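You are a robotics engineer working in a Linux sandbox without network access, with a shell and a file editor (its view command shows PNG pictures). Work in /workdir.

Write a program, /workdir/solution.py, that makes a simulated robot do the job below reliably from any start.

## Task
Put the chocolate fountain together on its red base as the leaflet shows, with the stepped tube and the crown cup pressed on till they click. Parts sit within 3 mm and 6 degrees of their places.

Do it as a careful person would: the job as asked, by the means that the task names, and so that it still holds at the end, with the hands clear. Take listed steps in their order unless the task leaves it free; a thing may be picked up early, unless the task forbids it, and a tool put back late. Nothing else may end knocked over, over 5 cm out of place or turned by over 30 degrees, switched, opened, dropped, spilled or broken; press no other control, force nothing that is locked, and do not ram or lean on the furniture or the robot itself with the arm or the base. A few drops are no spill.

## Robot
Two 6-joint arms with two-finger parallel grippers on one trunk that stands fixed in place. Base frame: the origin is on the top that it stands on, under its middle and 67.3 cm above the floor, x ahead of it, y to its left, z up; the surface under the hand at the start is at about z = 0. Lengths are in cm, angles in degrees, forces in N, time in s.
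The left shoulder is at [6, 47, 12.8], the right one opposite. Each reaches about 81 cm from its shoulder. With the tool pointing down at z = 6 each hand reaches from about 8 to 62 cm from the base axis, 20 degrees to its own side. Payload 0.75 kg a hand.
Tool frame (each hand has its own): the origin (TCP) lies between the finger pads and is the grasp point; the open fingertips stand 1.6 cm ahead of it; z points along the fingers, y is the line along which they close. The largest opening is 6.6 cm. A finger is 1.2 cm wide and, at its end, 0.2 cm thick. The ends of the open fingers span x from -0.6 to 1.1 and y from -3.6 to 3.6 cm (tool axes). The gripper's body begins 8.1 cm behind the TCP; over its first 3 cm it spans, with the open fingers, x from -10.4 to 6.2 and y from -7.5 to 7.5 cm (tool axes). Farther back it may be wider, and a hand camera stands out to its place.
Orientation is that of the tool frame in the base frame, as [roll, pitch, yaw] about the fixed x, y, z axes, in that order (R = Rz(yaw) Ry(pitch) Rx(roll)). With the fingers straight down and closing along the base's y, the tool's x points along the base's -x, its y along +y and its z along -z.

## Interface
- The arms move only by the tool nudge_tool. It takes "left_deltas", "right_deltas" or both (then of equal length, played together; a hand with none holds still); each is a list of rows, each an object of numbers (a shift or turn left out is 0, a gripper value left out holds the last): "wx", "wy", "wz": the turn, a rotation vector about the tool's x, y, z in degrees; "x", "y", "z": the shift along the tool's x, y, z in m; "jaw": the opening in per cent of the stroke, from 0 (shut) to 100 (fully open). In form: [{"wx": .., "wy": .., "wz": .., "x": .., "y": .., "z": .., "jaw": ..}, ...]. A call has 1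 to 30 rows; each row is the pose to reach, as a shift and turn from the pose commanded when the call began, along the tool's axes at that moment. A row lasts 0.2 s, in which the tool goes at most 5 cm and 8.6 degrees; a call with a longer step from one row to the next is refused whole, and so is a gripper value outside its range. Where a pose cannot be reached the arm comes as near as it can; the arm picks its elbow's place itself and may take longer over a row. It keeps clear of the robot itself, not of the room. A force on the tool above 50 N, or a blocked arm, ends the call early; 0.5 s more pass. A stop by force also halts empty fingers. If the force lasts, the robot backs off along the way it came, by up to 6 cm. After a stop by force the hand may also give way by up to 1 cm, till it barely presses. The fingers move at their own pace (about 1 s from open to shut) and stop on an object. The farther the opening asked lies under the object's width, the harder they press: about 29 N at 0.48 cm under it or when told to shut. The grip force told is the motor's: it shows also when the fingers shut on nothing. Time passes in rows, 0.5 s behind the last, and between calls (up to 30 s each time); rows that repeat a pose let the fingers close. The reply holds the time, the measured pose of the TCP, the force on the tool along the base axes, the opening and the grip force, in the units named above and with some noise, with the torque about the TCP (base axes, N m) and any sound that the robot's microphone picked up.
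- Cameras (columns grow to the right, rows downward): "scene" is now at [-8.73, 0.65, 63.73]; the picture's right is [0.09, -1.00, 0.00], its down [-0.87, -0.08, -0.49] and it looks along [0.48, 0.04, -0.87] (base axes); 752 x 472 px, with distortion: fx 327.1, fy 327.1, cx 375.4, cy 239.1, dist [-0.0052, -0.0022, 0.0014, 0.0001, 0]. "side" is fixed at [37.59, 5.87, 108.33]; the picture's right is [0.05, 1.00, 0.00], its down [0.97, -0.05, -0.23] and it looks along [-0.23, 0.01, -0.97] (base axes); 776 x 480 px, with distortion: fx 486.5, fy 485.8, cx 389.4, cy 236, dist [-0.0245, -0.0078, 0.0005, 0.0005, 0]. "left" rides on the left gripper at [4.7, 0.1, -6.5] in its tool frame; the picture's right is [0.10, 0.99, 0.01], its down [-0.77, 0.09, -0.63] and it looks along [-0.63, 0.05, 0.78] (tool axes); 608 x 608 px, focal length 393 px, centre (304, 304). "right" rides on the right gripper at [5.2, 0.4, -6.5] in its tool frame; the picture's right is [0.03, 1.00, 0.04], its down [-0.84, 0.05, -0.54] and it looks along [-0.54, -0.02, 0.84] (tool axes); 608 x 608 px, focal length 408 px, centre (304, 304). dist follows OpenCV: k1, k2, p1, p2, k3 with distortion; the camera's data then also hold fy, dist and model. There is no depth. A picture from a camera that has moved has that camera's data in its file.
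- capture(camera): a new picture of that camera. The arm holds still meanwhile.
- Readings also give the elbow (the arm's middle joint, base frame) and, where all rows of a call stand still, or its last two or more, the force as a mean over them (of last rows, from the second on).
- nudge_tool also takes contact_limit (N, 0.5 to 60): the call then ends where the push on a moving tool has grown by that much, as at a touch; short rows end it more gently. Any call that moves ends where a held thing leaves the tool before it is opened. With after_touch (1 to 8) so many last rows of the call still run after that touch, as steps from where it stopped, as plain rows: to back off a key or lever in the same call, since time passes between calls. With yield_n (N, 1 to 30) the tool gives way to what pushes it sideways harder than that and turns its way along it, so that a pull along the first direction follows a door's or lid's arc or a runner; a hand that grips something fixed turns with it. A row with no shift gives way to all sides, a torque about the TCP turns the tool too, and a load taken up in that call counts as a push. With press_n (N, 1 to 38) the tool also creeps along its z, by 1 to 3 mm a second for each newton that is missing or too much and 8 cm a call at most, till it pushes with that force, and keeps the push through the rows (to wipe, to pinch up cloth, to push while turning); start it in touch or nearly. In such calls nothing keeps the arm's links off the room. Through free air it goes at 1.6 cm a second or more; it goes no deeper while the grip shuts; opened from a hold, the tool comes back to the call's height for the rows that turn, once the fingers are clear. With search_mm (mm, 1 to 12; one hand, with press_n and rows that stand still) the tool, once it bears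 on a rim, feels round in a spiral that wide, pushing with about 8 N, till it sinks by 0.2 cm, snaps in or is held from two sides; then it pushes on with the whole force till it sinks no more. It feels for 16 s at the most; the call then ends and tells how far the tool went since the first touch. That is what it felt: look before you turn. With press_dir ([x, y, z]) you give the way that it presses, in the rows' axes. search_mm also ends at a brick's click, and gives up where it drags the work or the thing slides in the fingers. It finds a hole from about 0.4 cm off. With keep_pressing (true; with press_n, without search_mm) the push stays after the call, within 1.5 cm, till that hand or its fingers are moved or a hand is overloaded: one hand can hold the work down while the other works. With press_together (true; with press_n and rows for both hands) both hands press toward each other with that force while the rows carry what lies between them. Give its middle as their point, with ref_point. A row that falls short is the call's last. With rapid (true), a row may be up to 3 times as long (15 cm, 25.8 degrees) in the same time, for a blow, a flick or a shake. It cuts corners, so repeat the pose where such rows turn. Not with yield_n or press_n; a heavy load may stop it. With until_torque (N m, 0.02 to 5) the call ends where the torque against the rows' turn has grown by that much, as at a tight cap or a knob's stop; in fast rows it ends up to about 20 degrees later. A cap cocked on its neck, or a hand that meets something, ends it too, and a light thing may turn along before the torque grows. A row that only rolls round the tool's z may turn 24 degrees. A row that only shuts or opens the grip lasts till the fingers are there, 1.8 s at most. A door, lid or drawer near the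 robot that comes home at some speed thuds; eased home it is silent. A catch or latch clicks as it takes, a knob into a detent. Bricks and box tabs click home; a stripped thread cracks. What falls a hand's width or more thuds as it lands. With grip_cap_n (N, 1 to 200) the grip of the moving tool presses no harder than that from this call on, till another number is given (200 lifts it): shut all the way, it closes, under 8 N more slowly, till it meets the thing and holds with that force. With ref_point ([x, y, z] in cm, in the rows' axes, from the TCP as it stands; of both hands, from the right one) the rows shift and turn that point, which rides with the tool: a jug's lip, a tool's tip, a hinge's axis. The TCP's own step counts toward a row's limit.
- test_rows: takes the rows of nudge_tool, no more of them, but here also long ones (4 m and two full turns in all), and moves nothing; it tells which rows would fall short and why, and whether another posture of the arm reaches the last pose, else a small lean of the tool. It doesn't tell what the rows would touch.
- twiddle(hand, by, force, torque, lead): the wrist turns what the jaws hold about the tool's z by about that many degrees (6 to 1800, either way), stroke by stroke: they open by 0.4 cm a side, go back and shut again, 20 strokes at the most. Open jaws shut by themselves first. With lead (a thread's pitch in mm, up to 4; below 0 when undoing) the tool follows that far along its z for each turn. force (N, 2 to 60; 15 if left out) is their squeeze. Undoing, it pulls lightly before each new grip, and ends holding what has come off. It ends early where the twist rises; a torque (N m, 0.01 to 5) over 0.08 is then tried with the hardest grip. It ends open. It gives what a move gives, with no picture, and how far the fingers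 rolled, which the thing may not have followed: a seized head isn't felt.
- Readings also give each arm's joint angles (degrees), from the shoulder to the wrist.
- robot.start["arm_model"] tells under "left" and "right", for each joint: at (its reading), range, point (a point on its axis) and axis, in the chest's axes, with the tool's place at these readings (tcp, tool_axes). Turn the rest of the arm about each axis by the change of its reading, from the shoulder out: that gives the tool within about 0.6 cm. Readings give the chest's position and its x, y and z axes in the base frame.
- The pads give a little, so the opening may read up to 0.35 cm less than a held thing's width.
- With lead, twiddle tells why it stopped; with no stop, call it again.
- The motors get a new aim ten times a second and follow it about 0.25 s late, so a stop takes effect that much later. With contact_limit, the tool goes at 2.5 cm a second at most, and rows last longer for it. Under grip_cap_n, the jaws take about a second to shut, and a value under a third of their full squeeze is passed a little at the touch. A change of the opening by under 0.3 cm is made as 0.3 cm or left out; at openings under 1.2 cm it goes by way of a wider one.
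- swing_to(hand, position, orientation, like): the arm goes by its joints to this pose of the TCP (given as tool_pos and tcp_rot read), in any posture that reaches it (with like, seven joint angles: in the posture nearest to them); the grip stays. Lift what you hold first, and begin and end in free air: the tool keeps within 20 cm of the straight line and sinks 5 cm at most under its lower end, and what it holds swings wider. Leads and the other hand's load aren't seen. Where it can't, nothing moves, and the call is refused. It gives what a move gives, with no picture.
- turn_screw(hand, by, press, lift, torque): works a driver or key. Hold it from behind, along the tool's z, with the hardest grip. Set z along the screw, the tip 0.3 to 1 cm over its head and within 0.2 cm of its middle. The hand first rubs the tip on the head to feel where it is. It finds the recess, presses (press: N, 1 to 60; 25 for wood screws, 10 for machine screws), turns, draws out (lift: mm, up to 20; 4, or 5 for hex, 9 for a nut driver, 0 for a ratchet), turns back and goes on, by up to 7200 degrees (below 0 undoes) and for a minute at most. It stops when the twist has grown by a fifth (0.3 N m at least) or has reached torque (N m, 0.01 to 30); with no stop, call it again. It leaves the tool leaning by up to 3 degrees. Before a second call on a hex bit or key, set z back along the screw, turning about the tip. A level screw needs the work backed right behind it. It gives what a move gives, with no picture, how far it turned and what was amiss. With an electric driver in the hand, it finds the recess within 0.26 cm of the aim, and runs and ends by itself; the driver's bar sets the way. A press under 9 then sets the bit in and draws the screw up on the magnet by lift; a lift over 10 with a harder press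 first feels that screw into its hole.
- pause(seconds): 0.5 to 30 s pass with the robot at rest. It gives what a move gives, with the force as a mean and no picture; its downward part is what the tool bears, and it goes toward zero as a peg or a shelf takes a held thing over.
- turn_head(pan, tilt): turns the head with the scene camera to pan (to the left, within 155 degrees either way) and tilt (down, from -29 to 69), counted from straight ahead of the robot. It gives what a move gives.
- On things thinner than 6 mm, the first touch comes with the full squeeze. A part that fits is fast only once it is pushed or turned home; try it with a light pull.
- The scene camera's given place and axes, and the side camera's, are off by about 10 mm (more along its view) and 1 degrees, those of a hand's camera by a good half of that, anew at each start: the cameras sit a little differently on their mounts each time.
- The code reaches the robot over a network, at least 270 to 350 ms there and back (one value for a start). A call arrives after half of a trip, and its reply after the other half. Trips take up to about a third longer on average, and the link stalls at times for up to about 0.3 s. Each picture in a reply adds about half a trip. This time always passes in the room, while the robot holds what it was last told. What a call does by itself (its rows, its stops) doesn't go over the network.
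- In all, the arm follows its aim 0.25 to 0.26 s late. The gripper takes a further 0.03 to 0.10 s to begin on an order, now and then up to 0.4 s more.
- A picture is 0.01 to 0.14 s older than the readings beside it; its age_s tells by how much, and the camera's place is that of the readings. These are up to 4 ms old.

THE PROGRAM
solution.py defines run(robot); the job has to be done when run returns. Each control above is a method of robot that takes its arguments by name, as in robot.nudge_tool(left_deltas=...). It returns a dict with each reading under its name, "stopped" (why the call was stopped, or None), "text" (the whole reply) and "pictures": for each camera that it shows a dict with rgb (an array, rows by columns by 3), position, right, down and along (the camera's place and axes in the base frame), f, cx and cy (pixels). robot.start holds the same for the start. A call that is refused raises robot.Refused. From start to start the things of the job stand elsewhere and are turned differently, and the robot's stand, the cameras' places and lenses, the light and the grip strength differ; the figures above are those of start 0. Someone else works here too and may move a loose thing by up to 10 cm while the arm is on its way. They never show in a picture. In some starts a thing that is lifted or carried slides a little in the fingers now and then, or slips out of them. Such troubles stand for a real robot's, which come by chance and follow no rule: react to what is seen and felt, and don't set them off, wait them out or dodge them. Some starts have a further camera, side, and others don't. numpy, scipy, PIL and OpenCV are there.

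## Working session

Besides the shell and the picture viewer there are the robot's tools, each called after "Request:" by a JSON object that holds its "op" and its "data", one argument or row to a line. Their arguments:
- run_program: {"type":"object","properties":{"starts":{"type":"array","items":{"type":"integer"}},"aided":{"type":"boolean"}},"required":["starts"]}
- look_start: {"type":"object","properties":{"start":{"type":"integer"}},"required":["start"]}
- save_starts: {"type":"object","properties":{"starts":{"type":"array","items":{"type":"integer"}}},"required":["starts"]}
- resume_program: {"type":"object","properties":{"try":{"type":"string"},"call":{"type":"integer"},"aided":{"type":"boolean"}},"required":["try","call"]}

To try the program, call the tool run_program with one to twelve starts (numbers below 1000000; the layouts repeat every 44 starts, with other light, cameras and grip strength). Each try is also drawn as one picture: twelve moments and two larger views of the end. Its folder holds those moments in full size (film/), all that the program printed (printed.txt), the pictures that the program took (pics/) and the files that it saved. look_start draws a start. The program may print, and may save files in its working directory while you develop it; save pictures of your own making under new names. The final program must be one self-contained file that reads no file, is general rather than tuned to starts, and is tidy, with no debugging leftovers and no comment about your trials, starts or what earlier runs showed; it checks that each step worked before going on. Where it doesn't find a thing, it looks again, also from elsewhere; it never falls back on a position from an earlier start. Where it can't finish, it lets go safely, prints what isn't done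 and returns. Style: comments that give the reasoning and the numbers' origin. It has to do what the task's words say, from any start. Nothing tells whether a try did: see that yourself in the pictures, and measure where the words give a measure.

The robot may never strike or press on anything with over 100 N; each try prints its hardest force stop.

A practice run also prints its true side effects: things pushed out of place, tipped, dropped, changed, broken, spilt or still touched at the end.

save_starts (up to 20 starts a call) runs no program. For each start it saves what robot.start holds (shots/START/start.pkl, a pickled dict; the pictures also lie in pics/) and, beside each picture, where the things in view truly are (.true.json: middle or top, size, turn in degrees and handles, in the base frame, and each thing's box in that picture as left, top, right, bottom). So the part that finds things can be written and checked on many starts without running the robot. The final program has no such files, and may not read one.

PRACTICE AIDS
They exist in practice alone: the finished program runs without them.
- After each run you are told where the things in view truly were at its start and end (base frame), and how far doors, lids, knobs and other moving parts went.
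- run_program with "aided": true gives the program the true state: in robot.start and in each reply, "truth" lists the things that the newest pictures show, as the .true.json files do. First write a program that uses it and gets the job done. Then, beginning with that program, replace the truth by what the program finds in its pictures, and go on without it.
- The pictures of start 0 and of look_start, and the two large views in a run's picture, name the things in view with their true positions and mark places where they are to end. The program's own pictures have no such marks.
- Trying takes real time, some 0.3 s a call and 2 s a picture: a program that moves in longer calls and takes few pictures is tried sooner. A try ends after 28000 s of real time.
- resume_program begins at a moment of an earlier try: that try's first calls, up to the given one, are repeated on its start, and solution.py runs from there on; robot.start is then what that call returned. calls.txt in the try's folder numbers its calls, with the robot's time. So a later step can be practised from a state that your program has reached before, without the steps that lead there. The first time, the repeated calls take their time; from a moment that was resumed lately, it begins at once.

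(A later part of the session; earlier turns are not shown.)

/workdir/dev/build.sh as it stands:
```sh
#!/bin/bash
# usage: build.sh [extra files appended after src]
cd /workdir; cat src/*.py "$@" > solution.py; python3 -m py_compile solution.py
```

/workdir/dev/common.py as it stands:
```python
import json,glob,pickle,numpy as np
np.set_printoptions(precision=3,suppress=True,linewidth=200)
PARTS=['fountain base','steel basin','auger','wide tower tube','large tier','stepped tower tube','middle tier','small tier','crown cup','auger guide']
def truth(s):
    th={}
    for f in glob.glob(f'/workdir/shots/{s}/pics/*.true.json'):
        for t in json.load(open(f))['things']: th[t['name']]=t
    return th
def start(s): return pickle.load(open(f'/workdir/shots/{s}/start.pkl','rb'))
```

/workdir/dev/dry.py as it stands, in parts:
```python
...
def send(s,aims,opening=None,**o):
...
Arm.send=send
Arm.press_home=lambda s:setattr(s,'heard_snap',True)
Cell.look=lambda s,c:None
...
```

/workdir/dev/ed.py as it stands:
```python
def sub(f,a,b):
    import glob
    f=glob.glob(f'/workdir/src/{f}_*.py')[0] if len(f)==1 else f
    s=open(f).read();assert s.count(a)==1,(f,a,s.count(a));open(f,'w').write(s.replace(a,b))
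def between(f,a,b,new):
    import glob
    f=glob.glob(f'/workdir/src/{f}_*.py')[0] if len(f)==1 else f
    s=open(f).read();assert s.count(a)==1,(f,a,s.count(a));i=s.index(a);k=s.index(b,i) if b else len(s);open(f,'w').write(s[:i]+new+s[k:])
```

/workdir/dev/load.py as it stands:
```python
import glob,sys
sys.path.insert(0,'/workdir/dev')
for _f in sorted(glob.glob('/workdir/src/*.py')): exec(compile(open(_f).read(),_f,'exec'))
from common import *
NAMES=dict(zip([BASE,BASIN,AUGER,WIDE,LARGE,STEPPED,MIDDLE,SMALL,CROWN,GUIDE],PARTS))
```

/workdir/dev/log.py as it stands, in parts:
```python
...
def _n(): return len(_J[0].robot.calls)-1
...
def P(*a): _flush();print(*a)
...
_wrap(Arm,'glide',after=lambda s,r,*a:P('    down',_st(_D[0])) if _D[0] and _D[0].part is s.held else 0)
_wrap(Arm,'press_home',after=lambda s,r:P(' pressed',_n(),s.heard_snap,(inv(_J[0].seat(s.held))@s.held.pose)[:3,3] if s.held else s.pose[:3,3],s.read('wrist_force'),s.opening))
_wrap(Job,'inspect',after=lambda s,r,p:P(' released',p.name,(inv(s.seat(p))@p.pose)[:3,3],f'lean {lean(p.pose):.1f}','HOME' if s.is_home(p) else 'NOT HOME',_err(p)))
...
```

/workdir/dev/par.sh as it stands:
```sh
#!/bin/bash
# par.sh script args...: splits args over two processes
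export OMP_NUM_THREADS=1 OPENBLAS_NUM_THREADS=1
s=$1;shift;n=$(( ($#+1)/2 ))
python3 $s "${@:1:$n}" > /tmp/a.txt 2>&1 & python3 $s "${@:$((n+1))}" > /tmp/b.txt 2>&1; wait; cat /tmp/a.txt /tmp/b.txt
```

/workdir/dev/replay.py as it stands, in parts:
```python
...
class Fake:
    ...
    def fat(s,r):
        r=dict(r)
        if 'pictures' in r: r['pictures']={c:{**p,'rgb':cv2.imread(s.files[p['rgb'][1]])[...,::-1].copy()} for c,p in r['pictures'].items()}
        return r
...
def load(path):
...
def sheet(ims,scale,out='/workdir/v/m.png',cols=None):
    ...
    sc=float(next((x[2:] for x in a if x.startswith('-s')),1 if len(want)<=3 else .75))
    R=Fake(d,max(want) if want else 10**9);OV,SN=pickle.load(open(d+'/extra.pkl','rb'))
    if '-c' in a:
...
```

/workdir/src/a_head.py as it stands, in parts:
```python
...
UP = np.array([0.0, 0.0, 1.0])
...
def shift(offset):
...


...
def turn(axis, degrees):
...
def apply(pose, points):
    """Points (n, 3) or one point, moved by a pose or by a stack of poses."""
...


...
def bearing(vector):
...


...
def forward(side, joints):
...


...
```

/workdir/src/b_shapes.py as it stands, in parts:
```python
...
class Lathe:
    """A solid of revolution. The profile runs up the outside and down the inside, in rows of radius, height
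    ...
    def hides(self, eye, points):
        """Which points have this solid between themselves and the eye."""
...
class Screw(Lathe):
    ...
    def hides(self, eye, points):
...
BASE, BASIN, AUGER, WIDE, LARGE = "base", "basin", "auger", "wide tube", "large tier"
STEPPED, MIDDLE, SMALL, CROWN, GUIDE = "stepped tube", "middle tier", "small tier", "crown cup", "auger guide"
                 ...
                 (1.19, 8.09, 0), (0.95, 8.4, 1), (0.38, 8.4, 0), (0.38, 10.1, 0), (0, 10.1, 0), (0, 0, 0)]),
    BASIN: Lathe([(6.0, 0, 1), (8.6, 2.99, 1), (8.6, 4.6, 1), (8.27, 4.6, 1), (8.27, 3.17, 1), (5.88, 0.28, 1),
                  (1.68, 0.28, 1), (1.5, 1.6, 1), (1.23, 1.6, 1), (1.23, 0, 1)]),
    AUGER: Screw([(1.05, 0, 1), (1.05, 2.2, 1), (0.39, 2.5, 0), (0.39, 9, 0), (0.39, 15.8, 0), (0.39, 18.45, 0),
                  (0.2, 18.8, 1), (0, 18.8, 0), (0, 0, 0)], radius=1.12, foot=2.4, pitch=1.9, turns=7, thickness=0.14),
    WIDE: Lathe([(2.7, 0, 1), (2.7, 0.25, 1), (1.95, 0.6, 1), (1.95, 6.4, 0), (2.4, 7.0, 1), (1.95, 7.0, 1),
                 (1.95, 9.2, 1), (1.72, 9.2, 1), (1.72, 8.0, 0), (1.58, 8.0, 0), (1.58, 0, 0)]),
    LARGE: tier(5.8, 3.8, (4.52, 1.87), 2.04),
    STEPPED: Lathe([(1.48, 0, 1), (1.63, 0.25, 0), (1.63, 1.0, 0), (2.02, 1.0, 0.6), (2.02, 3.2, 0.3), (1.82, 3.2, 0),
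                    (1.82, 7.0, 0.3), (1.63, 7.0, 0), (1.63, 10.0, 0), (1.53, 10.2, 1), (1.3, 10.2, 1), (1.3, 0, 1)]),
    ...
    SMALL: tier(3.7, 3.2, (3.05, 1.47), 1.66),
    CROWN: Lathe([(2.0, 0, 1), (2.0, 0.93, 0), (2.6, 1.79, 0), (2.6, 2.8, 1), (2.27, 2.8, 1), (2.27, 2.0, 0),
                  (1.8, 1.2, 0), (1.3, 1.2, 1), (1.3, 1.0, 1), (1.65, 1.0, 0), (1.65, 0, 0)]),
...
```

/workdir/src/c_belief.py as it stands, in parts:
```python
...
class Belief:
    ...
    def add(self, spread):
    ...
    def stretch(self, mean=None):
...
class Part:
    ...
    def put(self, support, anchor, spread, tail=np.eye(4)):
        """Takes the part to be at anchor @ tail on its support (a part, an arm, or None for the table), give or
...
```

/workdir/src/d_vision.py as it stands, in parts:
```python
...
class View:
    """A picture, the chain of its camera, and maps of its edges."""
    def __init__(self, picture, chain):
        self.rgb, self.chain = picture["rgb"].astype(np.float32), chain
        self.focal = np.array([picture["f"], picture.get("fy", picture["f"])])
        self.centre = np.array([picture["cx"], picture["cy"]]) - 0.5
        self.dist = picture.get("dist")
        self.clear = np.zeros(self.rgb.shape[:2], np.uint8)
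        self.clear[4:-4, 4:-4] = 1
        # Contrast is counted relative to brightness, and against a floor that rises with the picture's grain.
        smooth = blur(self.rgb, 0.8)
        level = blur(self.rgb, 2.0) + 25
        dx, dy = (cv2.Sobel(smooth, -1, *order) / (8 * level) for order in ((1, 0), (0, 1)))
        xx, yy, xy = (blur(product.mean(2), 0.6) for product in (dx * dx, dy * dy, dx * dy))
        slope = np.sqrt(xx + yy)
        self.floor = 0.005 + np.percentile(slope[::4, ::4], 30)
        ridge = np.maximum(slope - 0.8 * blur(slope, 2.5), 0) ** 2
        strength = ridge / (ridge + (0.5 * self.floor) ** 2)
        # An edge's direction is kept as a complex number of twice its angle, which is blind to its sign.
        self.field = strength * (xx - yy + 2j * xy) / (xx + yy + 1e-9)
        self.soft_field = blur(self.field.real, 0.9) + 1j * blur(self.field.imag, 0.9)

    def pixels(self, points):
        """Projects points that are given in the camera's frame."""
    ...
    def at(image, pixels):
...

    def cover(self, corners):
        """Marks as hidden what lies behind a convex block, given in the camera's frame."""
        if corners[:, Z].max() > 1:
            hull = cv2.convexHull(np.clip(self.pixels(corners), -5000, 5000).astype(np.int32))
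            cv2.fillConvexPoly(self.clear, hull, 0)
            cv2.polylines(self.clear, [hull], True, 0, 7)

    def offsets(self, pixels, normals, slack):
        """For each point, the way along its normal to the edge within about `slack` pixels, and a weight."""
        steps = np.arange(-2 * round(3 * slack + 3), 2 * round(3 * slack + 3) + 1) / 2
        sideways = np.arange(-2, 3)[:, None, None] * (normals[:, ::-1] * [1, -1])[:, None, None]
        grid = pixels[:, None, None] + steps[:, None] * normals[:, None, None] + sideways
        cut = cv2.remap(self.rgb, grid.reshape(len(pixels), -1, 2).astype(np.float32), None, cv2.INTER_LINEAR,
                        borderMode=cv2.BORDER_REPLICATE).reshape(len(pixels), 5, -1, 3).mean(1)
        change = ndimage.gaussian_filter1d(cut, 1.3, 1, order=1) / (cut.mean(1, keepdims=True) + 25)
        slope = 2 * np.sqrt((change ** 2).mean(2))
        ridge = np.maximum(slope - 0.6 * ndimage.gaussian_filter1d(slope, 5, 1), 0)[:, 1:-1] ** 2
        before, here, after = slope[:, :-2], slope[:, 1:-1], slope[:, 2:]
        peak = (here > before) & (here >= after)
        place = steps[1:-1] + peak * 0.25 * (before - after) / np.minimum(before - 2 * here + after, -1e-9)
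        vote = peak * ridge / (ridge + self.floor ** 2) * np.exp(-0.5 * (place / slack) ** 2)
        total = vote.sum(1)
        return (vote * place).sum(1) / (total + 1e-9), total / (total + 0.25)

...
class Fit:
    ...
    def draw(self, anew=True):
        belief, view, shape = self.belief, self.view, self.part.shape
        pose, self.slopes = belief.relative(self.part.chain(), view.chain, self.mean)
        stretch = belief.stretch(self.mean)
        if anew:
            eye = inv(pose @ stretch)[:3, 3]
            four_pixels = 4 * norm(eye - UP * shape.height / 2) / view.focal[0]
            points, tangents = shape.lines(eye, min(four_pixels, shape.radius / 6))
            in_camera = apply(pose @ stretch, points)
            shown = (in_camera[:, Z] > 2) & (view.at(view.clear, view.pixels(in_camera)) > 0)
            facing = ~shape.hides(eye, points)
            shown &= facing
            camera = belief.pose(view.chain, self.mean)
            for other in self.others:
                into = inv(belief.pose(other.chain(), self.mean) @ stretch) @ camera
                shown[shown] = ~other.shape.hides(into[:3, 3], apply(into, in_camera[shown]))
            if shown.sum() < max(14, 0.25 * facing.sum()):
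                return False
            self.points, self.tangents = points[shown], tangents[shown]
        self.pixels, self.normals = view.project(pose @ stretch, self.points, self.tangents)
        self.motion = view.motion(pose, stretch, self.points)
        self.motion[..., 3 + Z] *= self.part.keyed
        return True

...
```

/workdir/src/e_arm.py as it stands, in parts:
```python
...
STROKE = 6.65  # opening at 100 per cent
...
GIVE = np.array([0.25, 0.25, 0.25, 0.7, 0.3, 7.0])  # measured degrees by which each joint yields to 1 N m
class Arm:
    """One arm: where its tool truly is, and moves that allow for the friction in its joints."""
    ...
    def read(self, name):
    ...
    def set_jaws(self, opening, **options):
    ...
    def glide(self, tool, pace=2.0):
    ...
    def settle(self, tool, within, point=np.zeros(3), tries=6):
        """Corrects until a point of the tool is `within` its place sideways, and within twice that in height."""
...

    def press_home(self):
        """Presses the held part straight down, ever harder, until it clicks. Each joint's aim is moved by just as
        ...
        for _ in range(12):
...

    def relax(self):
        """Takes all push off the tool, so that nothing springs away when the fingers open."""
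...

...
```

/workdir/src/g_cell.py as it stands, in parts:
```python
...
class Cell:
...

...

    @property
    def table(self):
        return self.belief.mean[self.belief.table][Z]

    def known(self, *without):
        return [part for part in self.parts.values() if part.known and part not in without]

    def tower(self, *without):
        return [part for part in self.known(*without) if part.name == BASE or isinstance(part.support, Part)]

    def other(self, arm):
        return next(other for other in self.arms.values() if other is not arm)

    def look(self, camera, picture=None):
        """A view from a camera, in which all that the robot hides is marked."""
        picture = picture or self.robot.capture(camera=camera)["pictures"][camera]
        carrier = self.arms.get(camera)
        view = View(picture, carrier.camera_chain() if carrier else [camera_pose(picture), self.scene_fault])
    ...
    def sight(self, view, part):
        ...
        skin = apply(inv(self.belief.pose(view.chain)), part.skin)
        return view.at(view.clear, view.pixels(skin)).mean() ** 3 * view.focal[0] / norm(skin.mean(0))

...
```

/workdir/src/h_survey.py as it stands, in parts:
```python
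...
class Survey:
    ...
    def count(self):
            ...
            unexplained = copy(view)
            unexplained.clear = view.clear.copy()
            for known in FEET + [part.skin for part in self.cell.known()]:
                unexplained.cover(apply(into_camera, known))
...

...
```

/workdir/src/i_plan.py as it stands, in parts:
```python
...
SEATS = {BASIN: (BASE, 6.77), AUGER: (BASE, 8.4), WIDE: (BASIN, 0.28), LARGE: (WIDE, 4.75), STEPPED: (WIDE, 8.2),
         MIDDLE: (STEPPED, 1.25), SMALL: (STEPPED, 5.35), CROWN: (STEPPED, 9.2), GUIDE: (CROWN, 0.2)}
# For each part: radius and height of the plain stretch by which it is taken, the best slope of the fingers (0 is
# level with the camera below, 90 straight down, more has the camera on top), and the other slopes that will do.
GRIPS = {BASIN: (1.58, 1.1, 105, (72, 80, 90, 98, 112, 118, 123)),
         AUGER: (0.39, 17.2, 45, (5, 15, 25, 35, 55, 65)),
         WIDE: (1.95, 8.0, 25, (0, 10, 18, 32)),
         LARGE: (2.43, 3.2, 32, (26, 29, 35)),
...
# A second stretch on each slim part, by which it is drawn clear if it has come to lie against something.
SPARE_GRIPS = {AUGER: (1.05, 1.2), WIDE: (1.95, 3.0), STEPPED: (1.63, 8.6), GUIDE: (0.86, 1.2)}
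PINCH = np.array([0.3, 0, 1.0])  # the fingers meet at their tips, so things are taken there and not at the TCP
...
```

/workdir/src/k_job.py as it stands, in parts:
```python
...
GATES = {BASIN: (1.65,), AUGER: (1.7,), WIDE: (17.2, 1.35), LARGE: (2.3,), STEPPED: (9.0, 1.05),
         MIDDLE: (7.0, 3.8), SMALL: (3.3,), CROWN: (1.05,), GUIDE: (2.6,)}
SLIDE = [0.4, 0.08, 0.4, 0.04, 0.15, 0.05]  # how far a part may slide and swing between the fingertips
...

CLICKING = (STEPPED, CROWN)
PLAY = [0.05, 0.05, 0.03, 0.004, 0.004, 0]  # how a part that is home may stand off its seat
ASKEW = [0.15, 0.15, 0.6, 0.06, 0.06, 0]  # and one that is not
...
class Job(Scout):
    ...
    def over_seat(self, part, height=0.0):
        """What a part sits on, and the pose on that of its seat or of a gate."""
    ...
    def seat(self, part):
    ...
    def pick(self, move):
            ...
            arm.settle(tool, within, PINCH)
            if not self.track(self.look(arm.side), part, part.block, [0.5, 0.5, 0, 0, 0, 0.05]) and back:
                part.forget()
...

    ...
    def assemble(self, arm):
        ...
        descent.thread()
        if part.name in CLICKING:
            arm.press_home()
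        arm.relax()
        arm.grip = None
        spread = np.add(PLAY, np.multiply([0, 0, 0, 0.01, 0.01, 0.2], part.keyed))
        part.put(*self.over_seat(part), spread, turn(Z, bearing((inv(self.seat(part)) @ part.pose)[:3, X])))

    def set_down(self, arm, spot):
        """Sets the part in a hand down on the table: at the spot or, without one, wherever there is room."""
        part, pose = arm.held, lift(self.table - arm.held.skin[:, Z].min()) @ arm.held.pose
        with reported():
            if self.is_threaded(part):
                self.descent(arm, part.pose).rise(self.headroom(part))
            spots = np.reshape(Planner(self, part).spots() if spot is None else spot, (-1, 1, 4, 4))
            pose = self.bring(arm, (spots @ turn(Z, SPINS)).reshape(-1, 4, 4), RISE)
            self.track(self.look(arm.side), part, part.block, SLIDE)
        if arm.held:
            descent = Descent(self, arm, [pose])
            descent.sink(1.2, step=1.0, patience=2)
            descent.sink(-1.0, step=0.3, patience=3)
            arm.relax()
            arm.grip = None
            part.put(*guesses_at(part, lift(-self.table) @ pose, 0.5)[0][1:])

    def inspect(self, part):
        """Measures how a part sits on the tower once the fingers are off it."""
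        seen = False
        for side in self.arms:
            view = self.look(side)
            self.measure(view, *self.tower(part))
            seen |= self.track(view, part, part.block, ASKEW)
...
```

```bash
cd /workdir && python3 - <<'E'
import sys;sys.path.insert(0,'dev')
from ed import *
between('b','    BASIN: Lathe(','    AUGER:','''    BASIN: Lathe([(6.0, 0, 1), (8.6, 2.97, 1), (8.6, 4.6, 1), (8.29, 4.6, 1), (8.29, 3.11, 1), (5.88, 0.28, 1),
                  (1.61, 0.28, 1), (1.49, 1.54, 1), (1.29, 1.54, 1), (1.29, 0, 1)]),
''')
between('b','    WIDE: Lathe(','    LARGE:','''    WIDE: Lathe([(2.7, 0, 1), (2.7, 0.5, 1), (1.99, 0.5, 1), (1.99, 6.54, 0.6), (2.38, 6.8, 0.8), (2.38, 7.0, 1),
                 (1.99, 7.0, 0.8), (1.99, 9.1, 0), (1.89, 9.2, 1), (1.74, 9.2, 1), (1.58, 8.0, 0), (1.58, 0.4, 0),
                 (1.8, 0, 1)]),
''')
between('b','    STEPPED: Lathe(','    MIDDLE:','''    STEPPED: Lathe([(1.49, 0, 1), (1.63, 0.16, 0), (1.63, 1.0, 0.3), (2.02, 1.0, 0.7), (2.02, 3.2, 0.4),
                    (1.83, 3.2, 0.3), (1.83, 6.95, 0.4), (1.64, 6.95, 0.3), (1.64, 10.1, 0), (1.52, 10.2, 1),
                    (1.33, 10.2, 1), (1.35, 0, 1)]),
''')
between('b','    CROWN: Lathe(','    GUIDE:','''    CROWN: Lathe([(2.0, 0, 1), (2.0, 1.0, 0), (2.6, 1.79, 0.3), (2.6, 2.8, 1), (2.29, 2.8, 1), (2.29, 2.0, 0),
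                  (1.7, 1.3, 0), (1.37, 1.3, 1), (1.37, 0.97, 0.6), (1.65, 0.97, 0), (1.65, 0, 0)]),
''')
sub('i','GUIDE: (CROWN, 0.2)}','GUIDE: (CROWN, 0.47)}')
sub('k','GUIDE: (2.6,)}','GUIDE: (2.3,)}')
sub('i','BASIN: (1.58, 1.1,','BASIN: (1.55, 1.1,')
sub('i','WIDE: (1.95, 8.0,','WIDE: (1.99, 8.0,')
sub('i','WIDE: (1.95, 3.0)','WIDE: (1.99, 3.0)')
# depth-aware mask
sub('d','''        self.clear = np.zeros(self.rgb.shape[:2], np.uint8)
        self.clear[4:-4, 4:-4] = 1
''','''        self.range = np.zeros(self.rgb.shape[:2], np.uint8)  # how far each pixel sees before something hides the rest
        self.range[4:-4, 4:-4] = 255
''')
between('d','    def cover(self','    def offsets','''    @property
    def clear(self):
        return np.uint8(self.range == 255)

    def shows(self, points):
        return (points[:, Z] > 2) & (points[:, Z] < self.at(self.range, self.pixels(points)))

    def cover(self, corners):
        """Marks as hidden what lies behind a convex block, given in the camera's frame."""
        if corners[:, Z].max() > 1:
            hull = cv2.convexHull(np.clip(self.pixels(corners), -5000, 5000).astype(np.int32))
            block, depth = np.full_like(self.range, 255), max(int(corners[:, Z].min()), 0)
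            cv2.fillConvexPoly(block, hull, depth)
            cv2.polylines(block, [hull], True, depth, 7)
            self.range = np.minimum(self.range, block)

''')
sub('d','''            shown = (in_camera[:, Z] > 2) & (view.at(view.clear, view.pixels(in_camera)) > 0)
            facing = ~shape.hides(eye, points)
            shown &= facing
''','''            facing = ~shape.hides(eye, points)
            shown = facing & view.shows(in_camera)
''')
sub('g','view.at(view.clear, view.pixels(skin)).mean() ** 3','view.shows(skin).mean() ** 3')
sub('h','''            unexplained.clear = view.clear.copy()
''','')
sub('k','[0.5, 0.5, 0, 0, 0, 0.05]','[0.5, 0.5, 0.1, 0, 0, 0.05]')
# presses
between('e','    def press_home(','    def relax(','''    def press_home(self, point):
        """Presses straight down with a point of the tool, ever harder, until it clicks or the point slides off. Each
        joint's aim moves by as much as that joint yields, so the hand stays put and doesn't push the tower aside."""
        heights = apply(forward(self.side, self.joints + 0.01 * np.eye(7, 6)), point)[:, Z]
        levers = (heights[-1] - heights[:6]) / np.radians(0.01) / 100
        for _ in range(14):
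            sunk = heights[-1] - apply(forward(self.side, self.joints), point)[Z]
            # A push fit takes up to about 28 N, friction hides some more, and the robot stops at 50.
            if self.heard_snap or sunk > 0.9 or self.read("wrist_force")[Z] > 40:
                break
            self.send([self.aim + 4 * GIVE * levers] * 2)
        self.relax()

''')
between('k','''        if part.name in CLICKING:
            arm.press_home()''','    def set_down','''        arm.relax()
        arm.grip = None
        spread = np.add(PLAY, np.multiply([0, 0, 0, 0.01, 0.01, 0.2], part.keyed))
        part.put(*self.over_seat(part), spread, turn(Z, bearing((inv(self.seat(part)) @ part.pose)[:3, X])))
        if part.name in CLICKING:
            arm.press_home(PINCH)
            if not arm.heard_snap:
                self.press_rim(arm, part)

    def press_rim(self, arm, part):
        """Presses a part home that slides in the fingers before it clicks. Their tips are set just inside its rim,
        where their slanting backs bear on both sides alike."""
        grasp = arm.pose

        def tool(height):
            return shift(apply(part.pose, (part.height + height) * UP) - apply(grasp, HEEL)) @ grasp

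        arm.set_jaws(STROKE)
        arm.glide(tool(1.5), 0.8)
        arm.set_jaws(2 * (CLICKING[part.name] * self.belief.stretch()[X, X] - HEEL_THICKNESS))
        for height in (1.5, 1.0, 0.8):
            self.inspect(part)
            arm.settle(tool(height), 0.08, HEEL)
        arm.glide(tool(0), 0.3)
        arm.press_home(HEEL)
        arm.glide(tool(1.5), 0.8)

''')
sub('k','CLICKING = (STEPPED, CROWN)\n','''CLICKING = {STEPPED: 1.33, CROWN: 2.29}  # the parts that click, and the inner radius of their upper rims
HEEL, HEEL_THICKNESS = np.array([0.9, 0, 1.05]), 0.47  # where the fingers' lower edges are to meet such a rim
''')
sub('dev/log.py',"""after=lambda s,r:P(' pressed',_n(),s.heard_snap""","""after=lambda s,r,p:P(' pressed','RIM' if p is HEEL else '',_n(),s.heard_snap""")
sub('dev/dry.py','Arm.press_home=lambda s:','Arm.press_home=lambda s,p:')
open('dev/rim.py','w').write('''
_ph=Arm.press_home
Arm.press_home=lambda s,p:_ph(s,p) if p is HEEL else None
''')
E
dev/build.sh dev/log.py dev/harness.py; cd dev; python3 replay.py 21.12 165 -c -f120 2>&1 | tail -22 | cut -c1-150;  python3 replay.py 21.7 218 -c 2>&1 | tail -3 | cut -c1-150;  python3 replay.py 21.12 289 -c -f284 2>&1 | tail -3 | cut -c1-150
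```

```text
DIVERGED at 138 capture nudge_tool
DIVERGED at 138 capture nudge_tool
== auger 113 right 45 ease 0.78 [ -22.    2.   12.   45.   86. -106.]  cpu 1
   # 119 r auge 0.49 auge 0.40 auge 0.39 auge 0.27 auge 0.39 auge 0.41
   # 121 r auge 0.52 auge 0.53
   # 123 r auge 0.61 auge 0.62
 gripped 124 0.57 33.4
   # 125 r auge 0.54
   # 127 r auge 0.47 auge 0.48
 picked 0.69 [-0.03  0.01  0.16  0.13 -0.15 -3.66]  ERR [ 0.02 -0.23 -0.3 ] t0 yaw -11 key -31
 brought 128 [ 20. -32.  30.  45.  98. -94.]
 aimed left True [-62.  51. -36. -86.  56. -73.] [ 8. 14. 13.]
   # 132 l basi 0.75 base 0.46
   # 133 r auge 0.58 auge 0.58
   # 134 l base 0.46 basi 0.75 auge 0.63 auge 0.66
 seen [ 0.01 -0.08  5.22] lean 0.7 F [2.1 1.7 1.2] hand [0.   0.01 0.14 0.26 0.07]  ERR [ 0.02 -0.16 -0.06] t1 yaw -10 key 13
   # 136 r auge 0.61 auge 0.60
   # 137 l base 0.47 basi 0.74 auge 0.62 auge 0.69
 seen [-0.11  0.09  4.15] lean 0.8 F [ 0.  -0.8  1.8] hand [-0.    0.01  0.15  0.26  0.04]  ERR [ 0.03 -0.16 -0.13] t1 yaw -9 key 13
== wide tube 211 right 32 ease 0.72 [  18.   41.  -21.   61.   74. -103.]  cpu 1
   # 216 r base 0.54 basi 0.59 wide 0.72
   # 218 r wide 0.24 wide 0.70
== wide tube 284 left 0 ease 0.20 [-49.   1.  28.  -3.  62. -88.] RELAY [13.01 -0.01  1.76] cpu 40
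   # 287 l wide 0.58 wide 0.20
   # 289 l wide 0.60 wide 0.60
```

```bash
cd /workdir && cat > dev/aug.py <<'E'
from load import *
from replay import Fake,sheet
out=[]
for d in sorted(glob.glob('/workdir/runs/021*')):
    OV,SN=pickle.load(open(d+'/extra.pkl','rb'));R=Fake(d);T={};k=0
    for n,c in enumerate(R.rec):
        T.update({t['name']:t for t in c[2].get('truth') or []})
        fs=[f for f in OV.get(n,[]) if f[0]==AUGER and norm(apply(f[4],16*UP))<10]
        if not fs: continue
        k+=1
        if k<5: continue
        f=fs[0];v=View(list(R.fat(c[2])['pictures'].values())[0],None);S=f[4]@np.diag(f[5])
        err=(bearing((f[7]@f[4])[:3,X])-T['auger']['yaw']+180)%360-180
        e=np.linspace([.39,0,15.77],[1.12,0,15.77],8);c0=np.clip(v.pixels(apply(S,15.5*UP)),90,518).astype(int)-90
        im=cv2.resize(np.uint8(255*(v.rgb[c0[1]:c0[1]+180,c0[0]:c0[0]+180,::-1]/255)**.8),None,fx=2.5,fy=2.5)
        for q in (f[3]-c0+.5)*2.5: cv2.circle(im,tuple(q.astype(int).tolist()),1,(0,255,0),-1)
        for q in (v.pixels(apply(S@turn(Z,-err),e))-c0+.5)*2.5: cv2.circle(im,tuple(q.astype(int).tolist()),1,(0,0,255),-1)
        cv2.putText(im,f'{d[-7:]} {err:.0f}',(5,15),0,.5,(255,0,0));out.append(im);break
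sheet(out,1)
E
python3 dev/aug.py; for d in runs/021*; do grep "key" $d/log.txt | grep " seen" | tail -1 | sed 's/.*ERR//'; done
```

```text
 [ 0.   -0.12 -0.2 ] t0 yaw -6 key 2
 [ 0.02 -0.05 -0.07] t0 yaw -5 key 10
 [-0.03  0.11  0.03] t0 yaw -3 key 6
 [-0.02  0.04  0.  ] t0 yaw -8 key 4
 [ 0.03 -0.14 -0.09] t0 yaw -5 key 6
 [-0.03 -0.05 -0.11] t0 yaw -1 key -2
 [ 0.08 -0.   -0.16] t0 yaw -5 key 6
```

View /workdir/v/m.png

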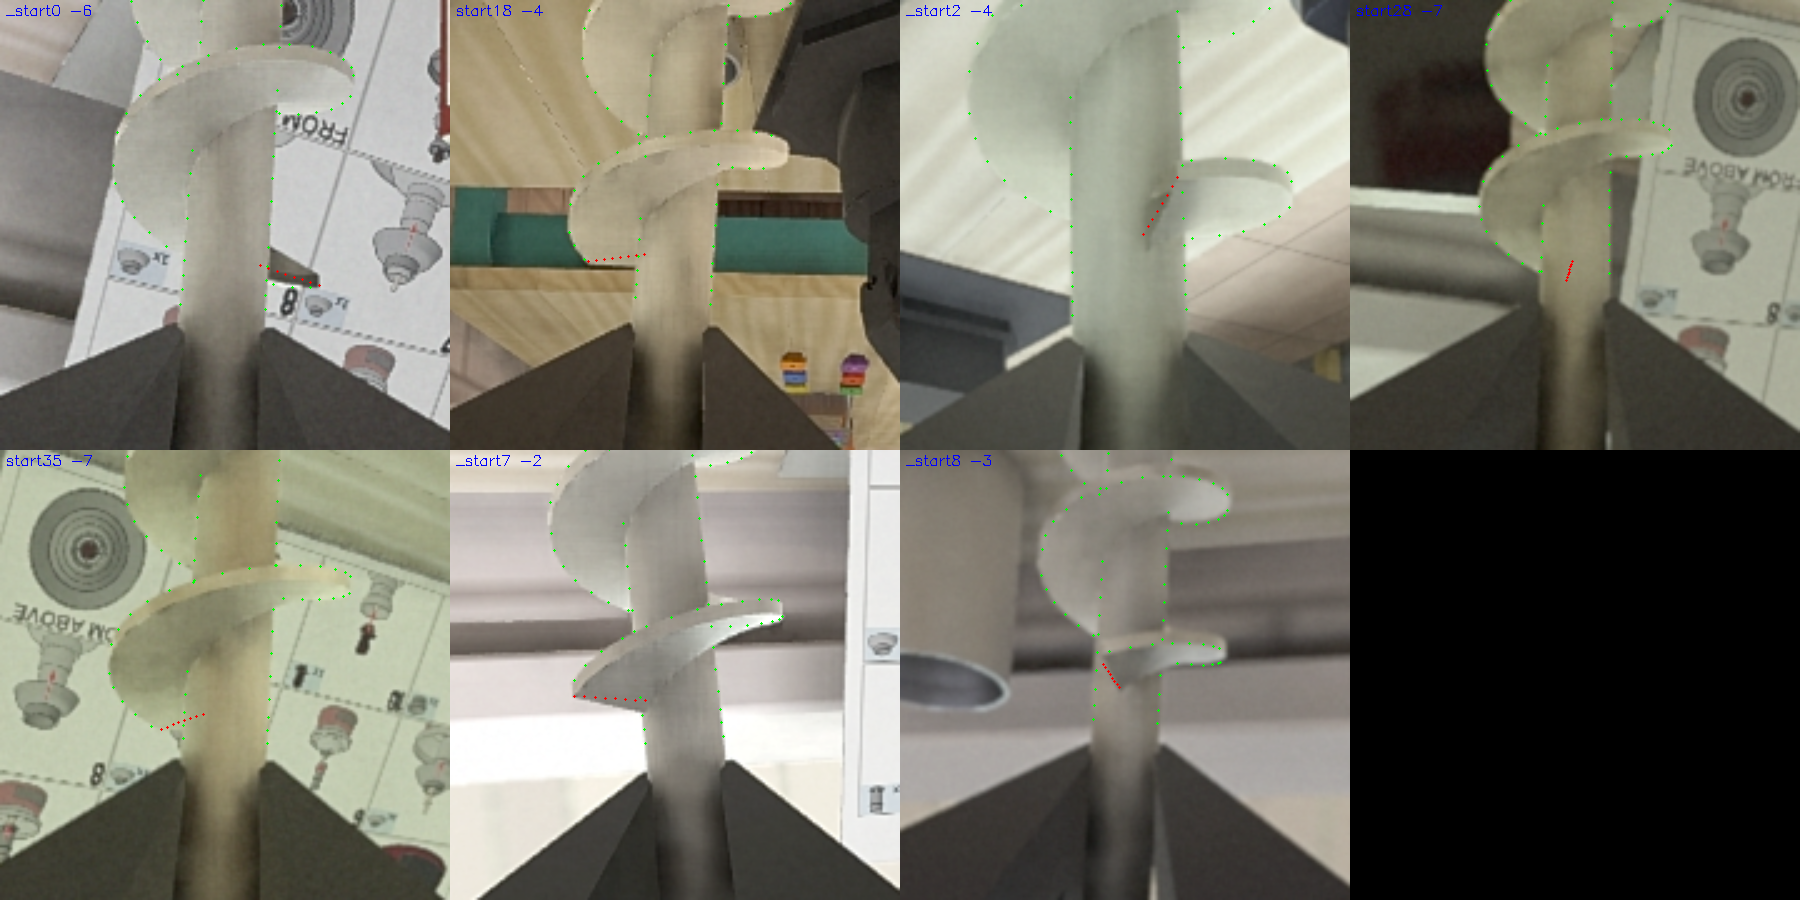

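```bash
cd /workdir && python3 - <<'E'
import sys;sys.path.insert(0,'dev')
from ed import *
sub('b','''(0, 0, 0)], radius=1.12, foot=2.4, pitch=1.9, turns=7, thickness=0.14),''','''(0, 0, 0)],
                 radius=1.12, foot=2.425, pitch=1.9, turns=7, thickness=0.14),''')
E
dev/build.sh && dev/par.sh dev/dry.py 1 2 && dev/build.sh dev/log.py dev/rim.py dev/harness.py
```

```text
1 | l105 0.74 (32 67 1.3) | r45 0.70 | r32 0.69 | l32 0.61 | r18 0.62 | r36 0.75 | r40 0.75 | r60 0.84 | l50 0.65 258 1694 4
2 | r123 0.56 | r45 0.82 | r32 0.71 | l32 0.65 | r32 0.58 | l36 0.68 | l40 0.59 | r60 0.76 | l40 0.50 259 1693 5
```

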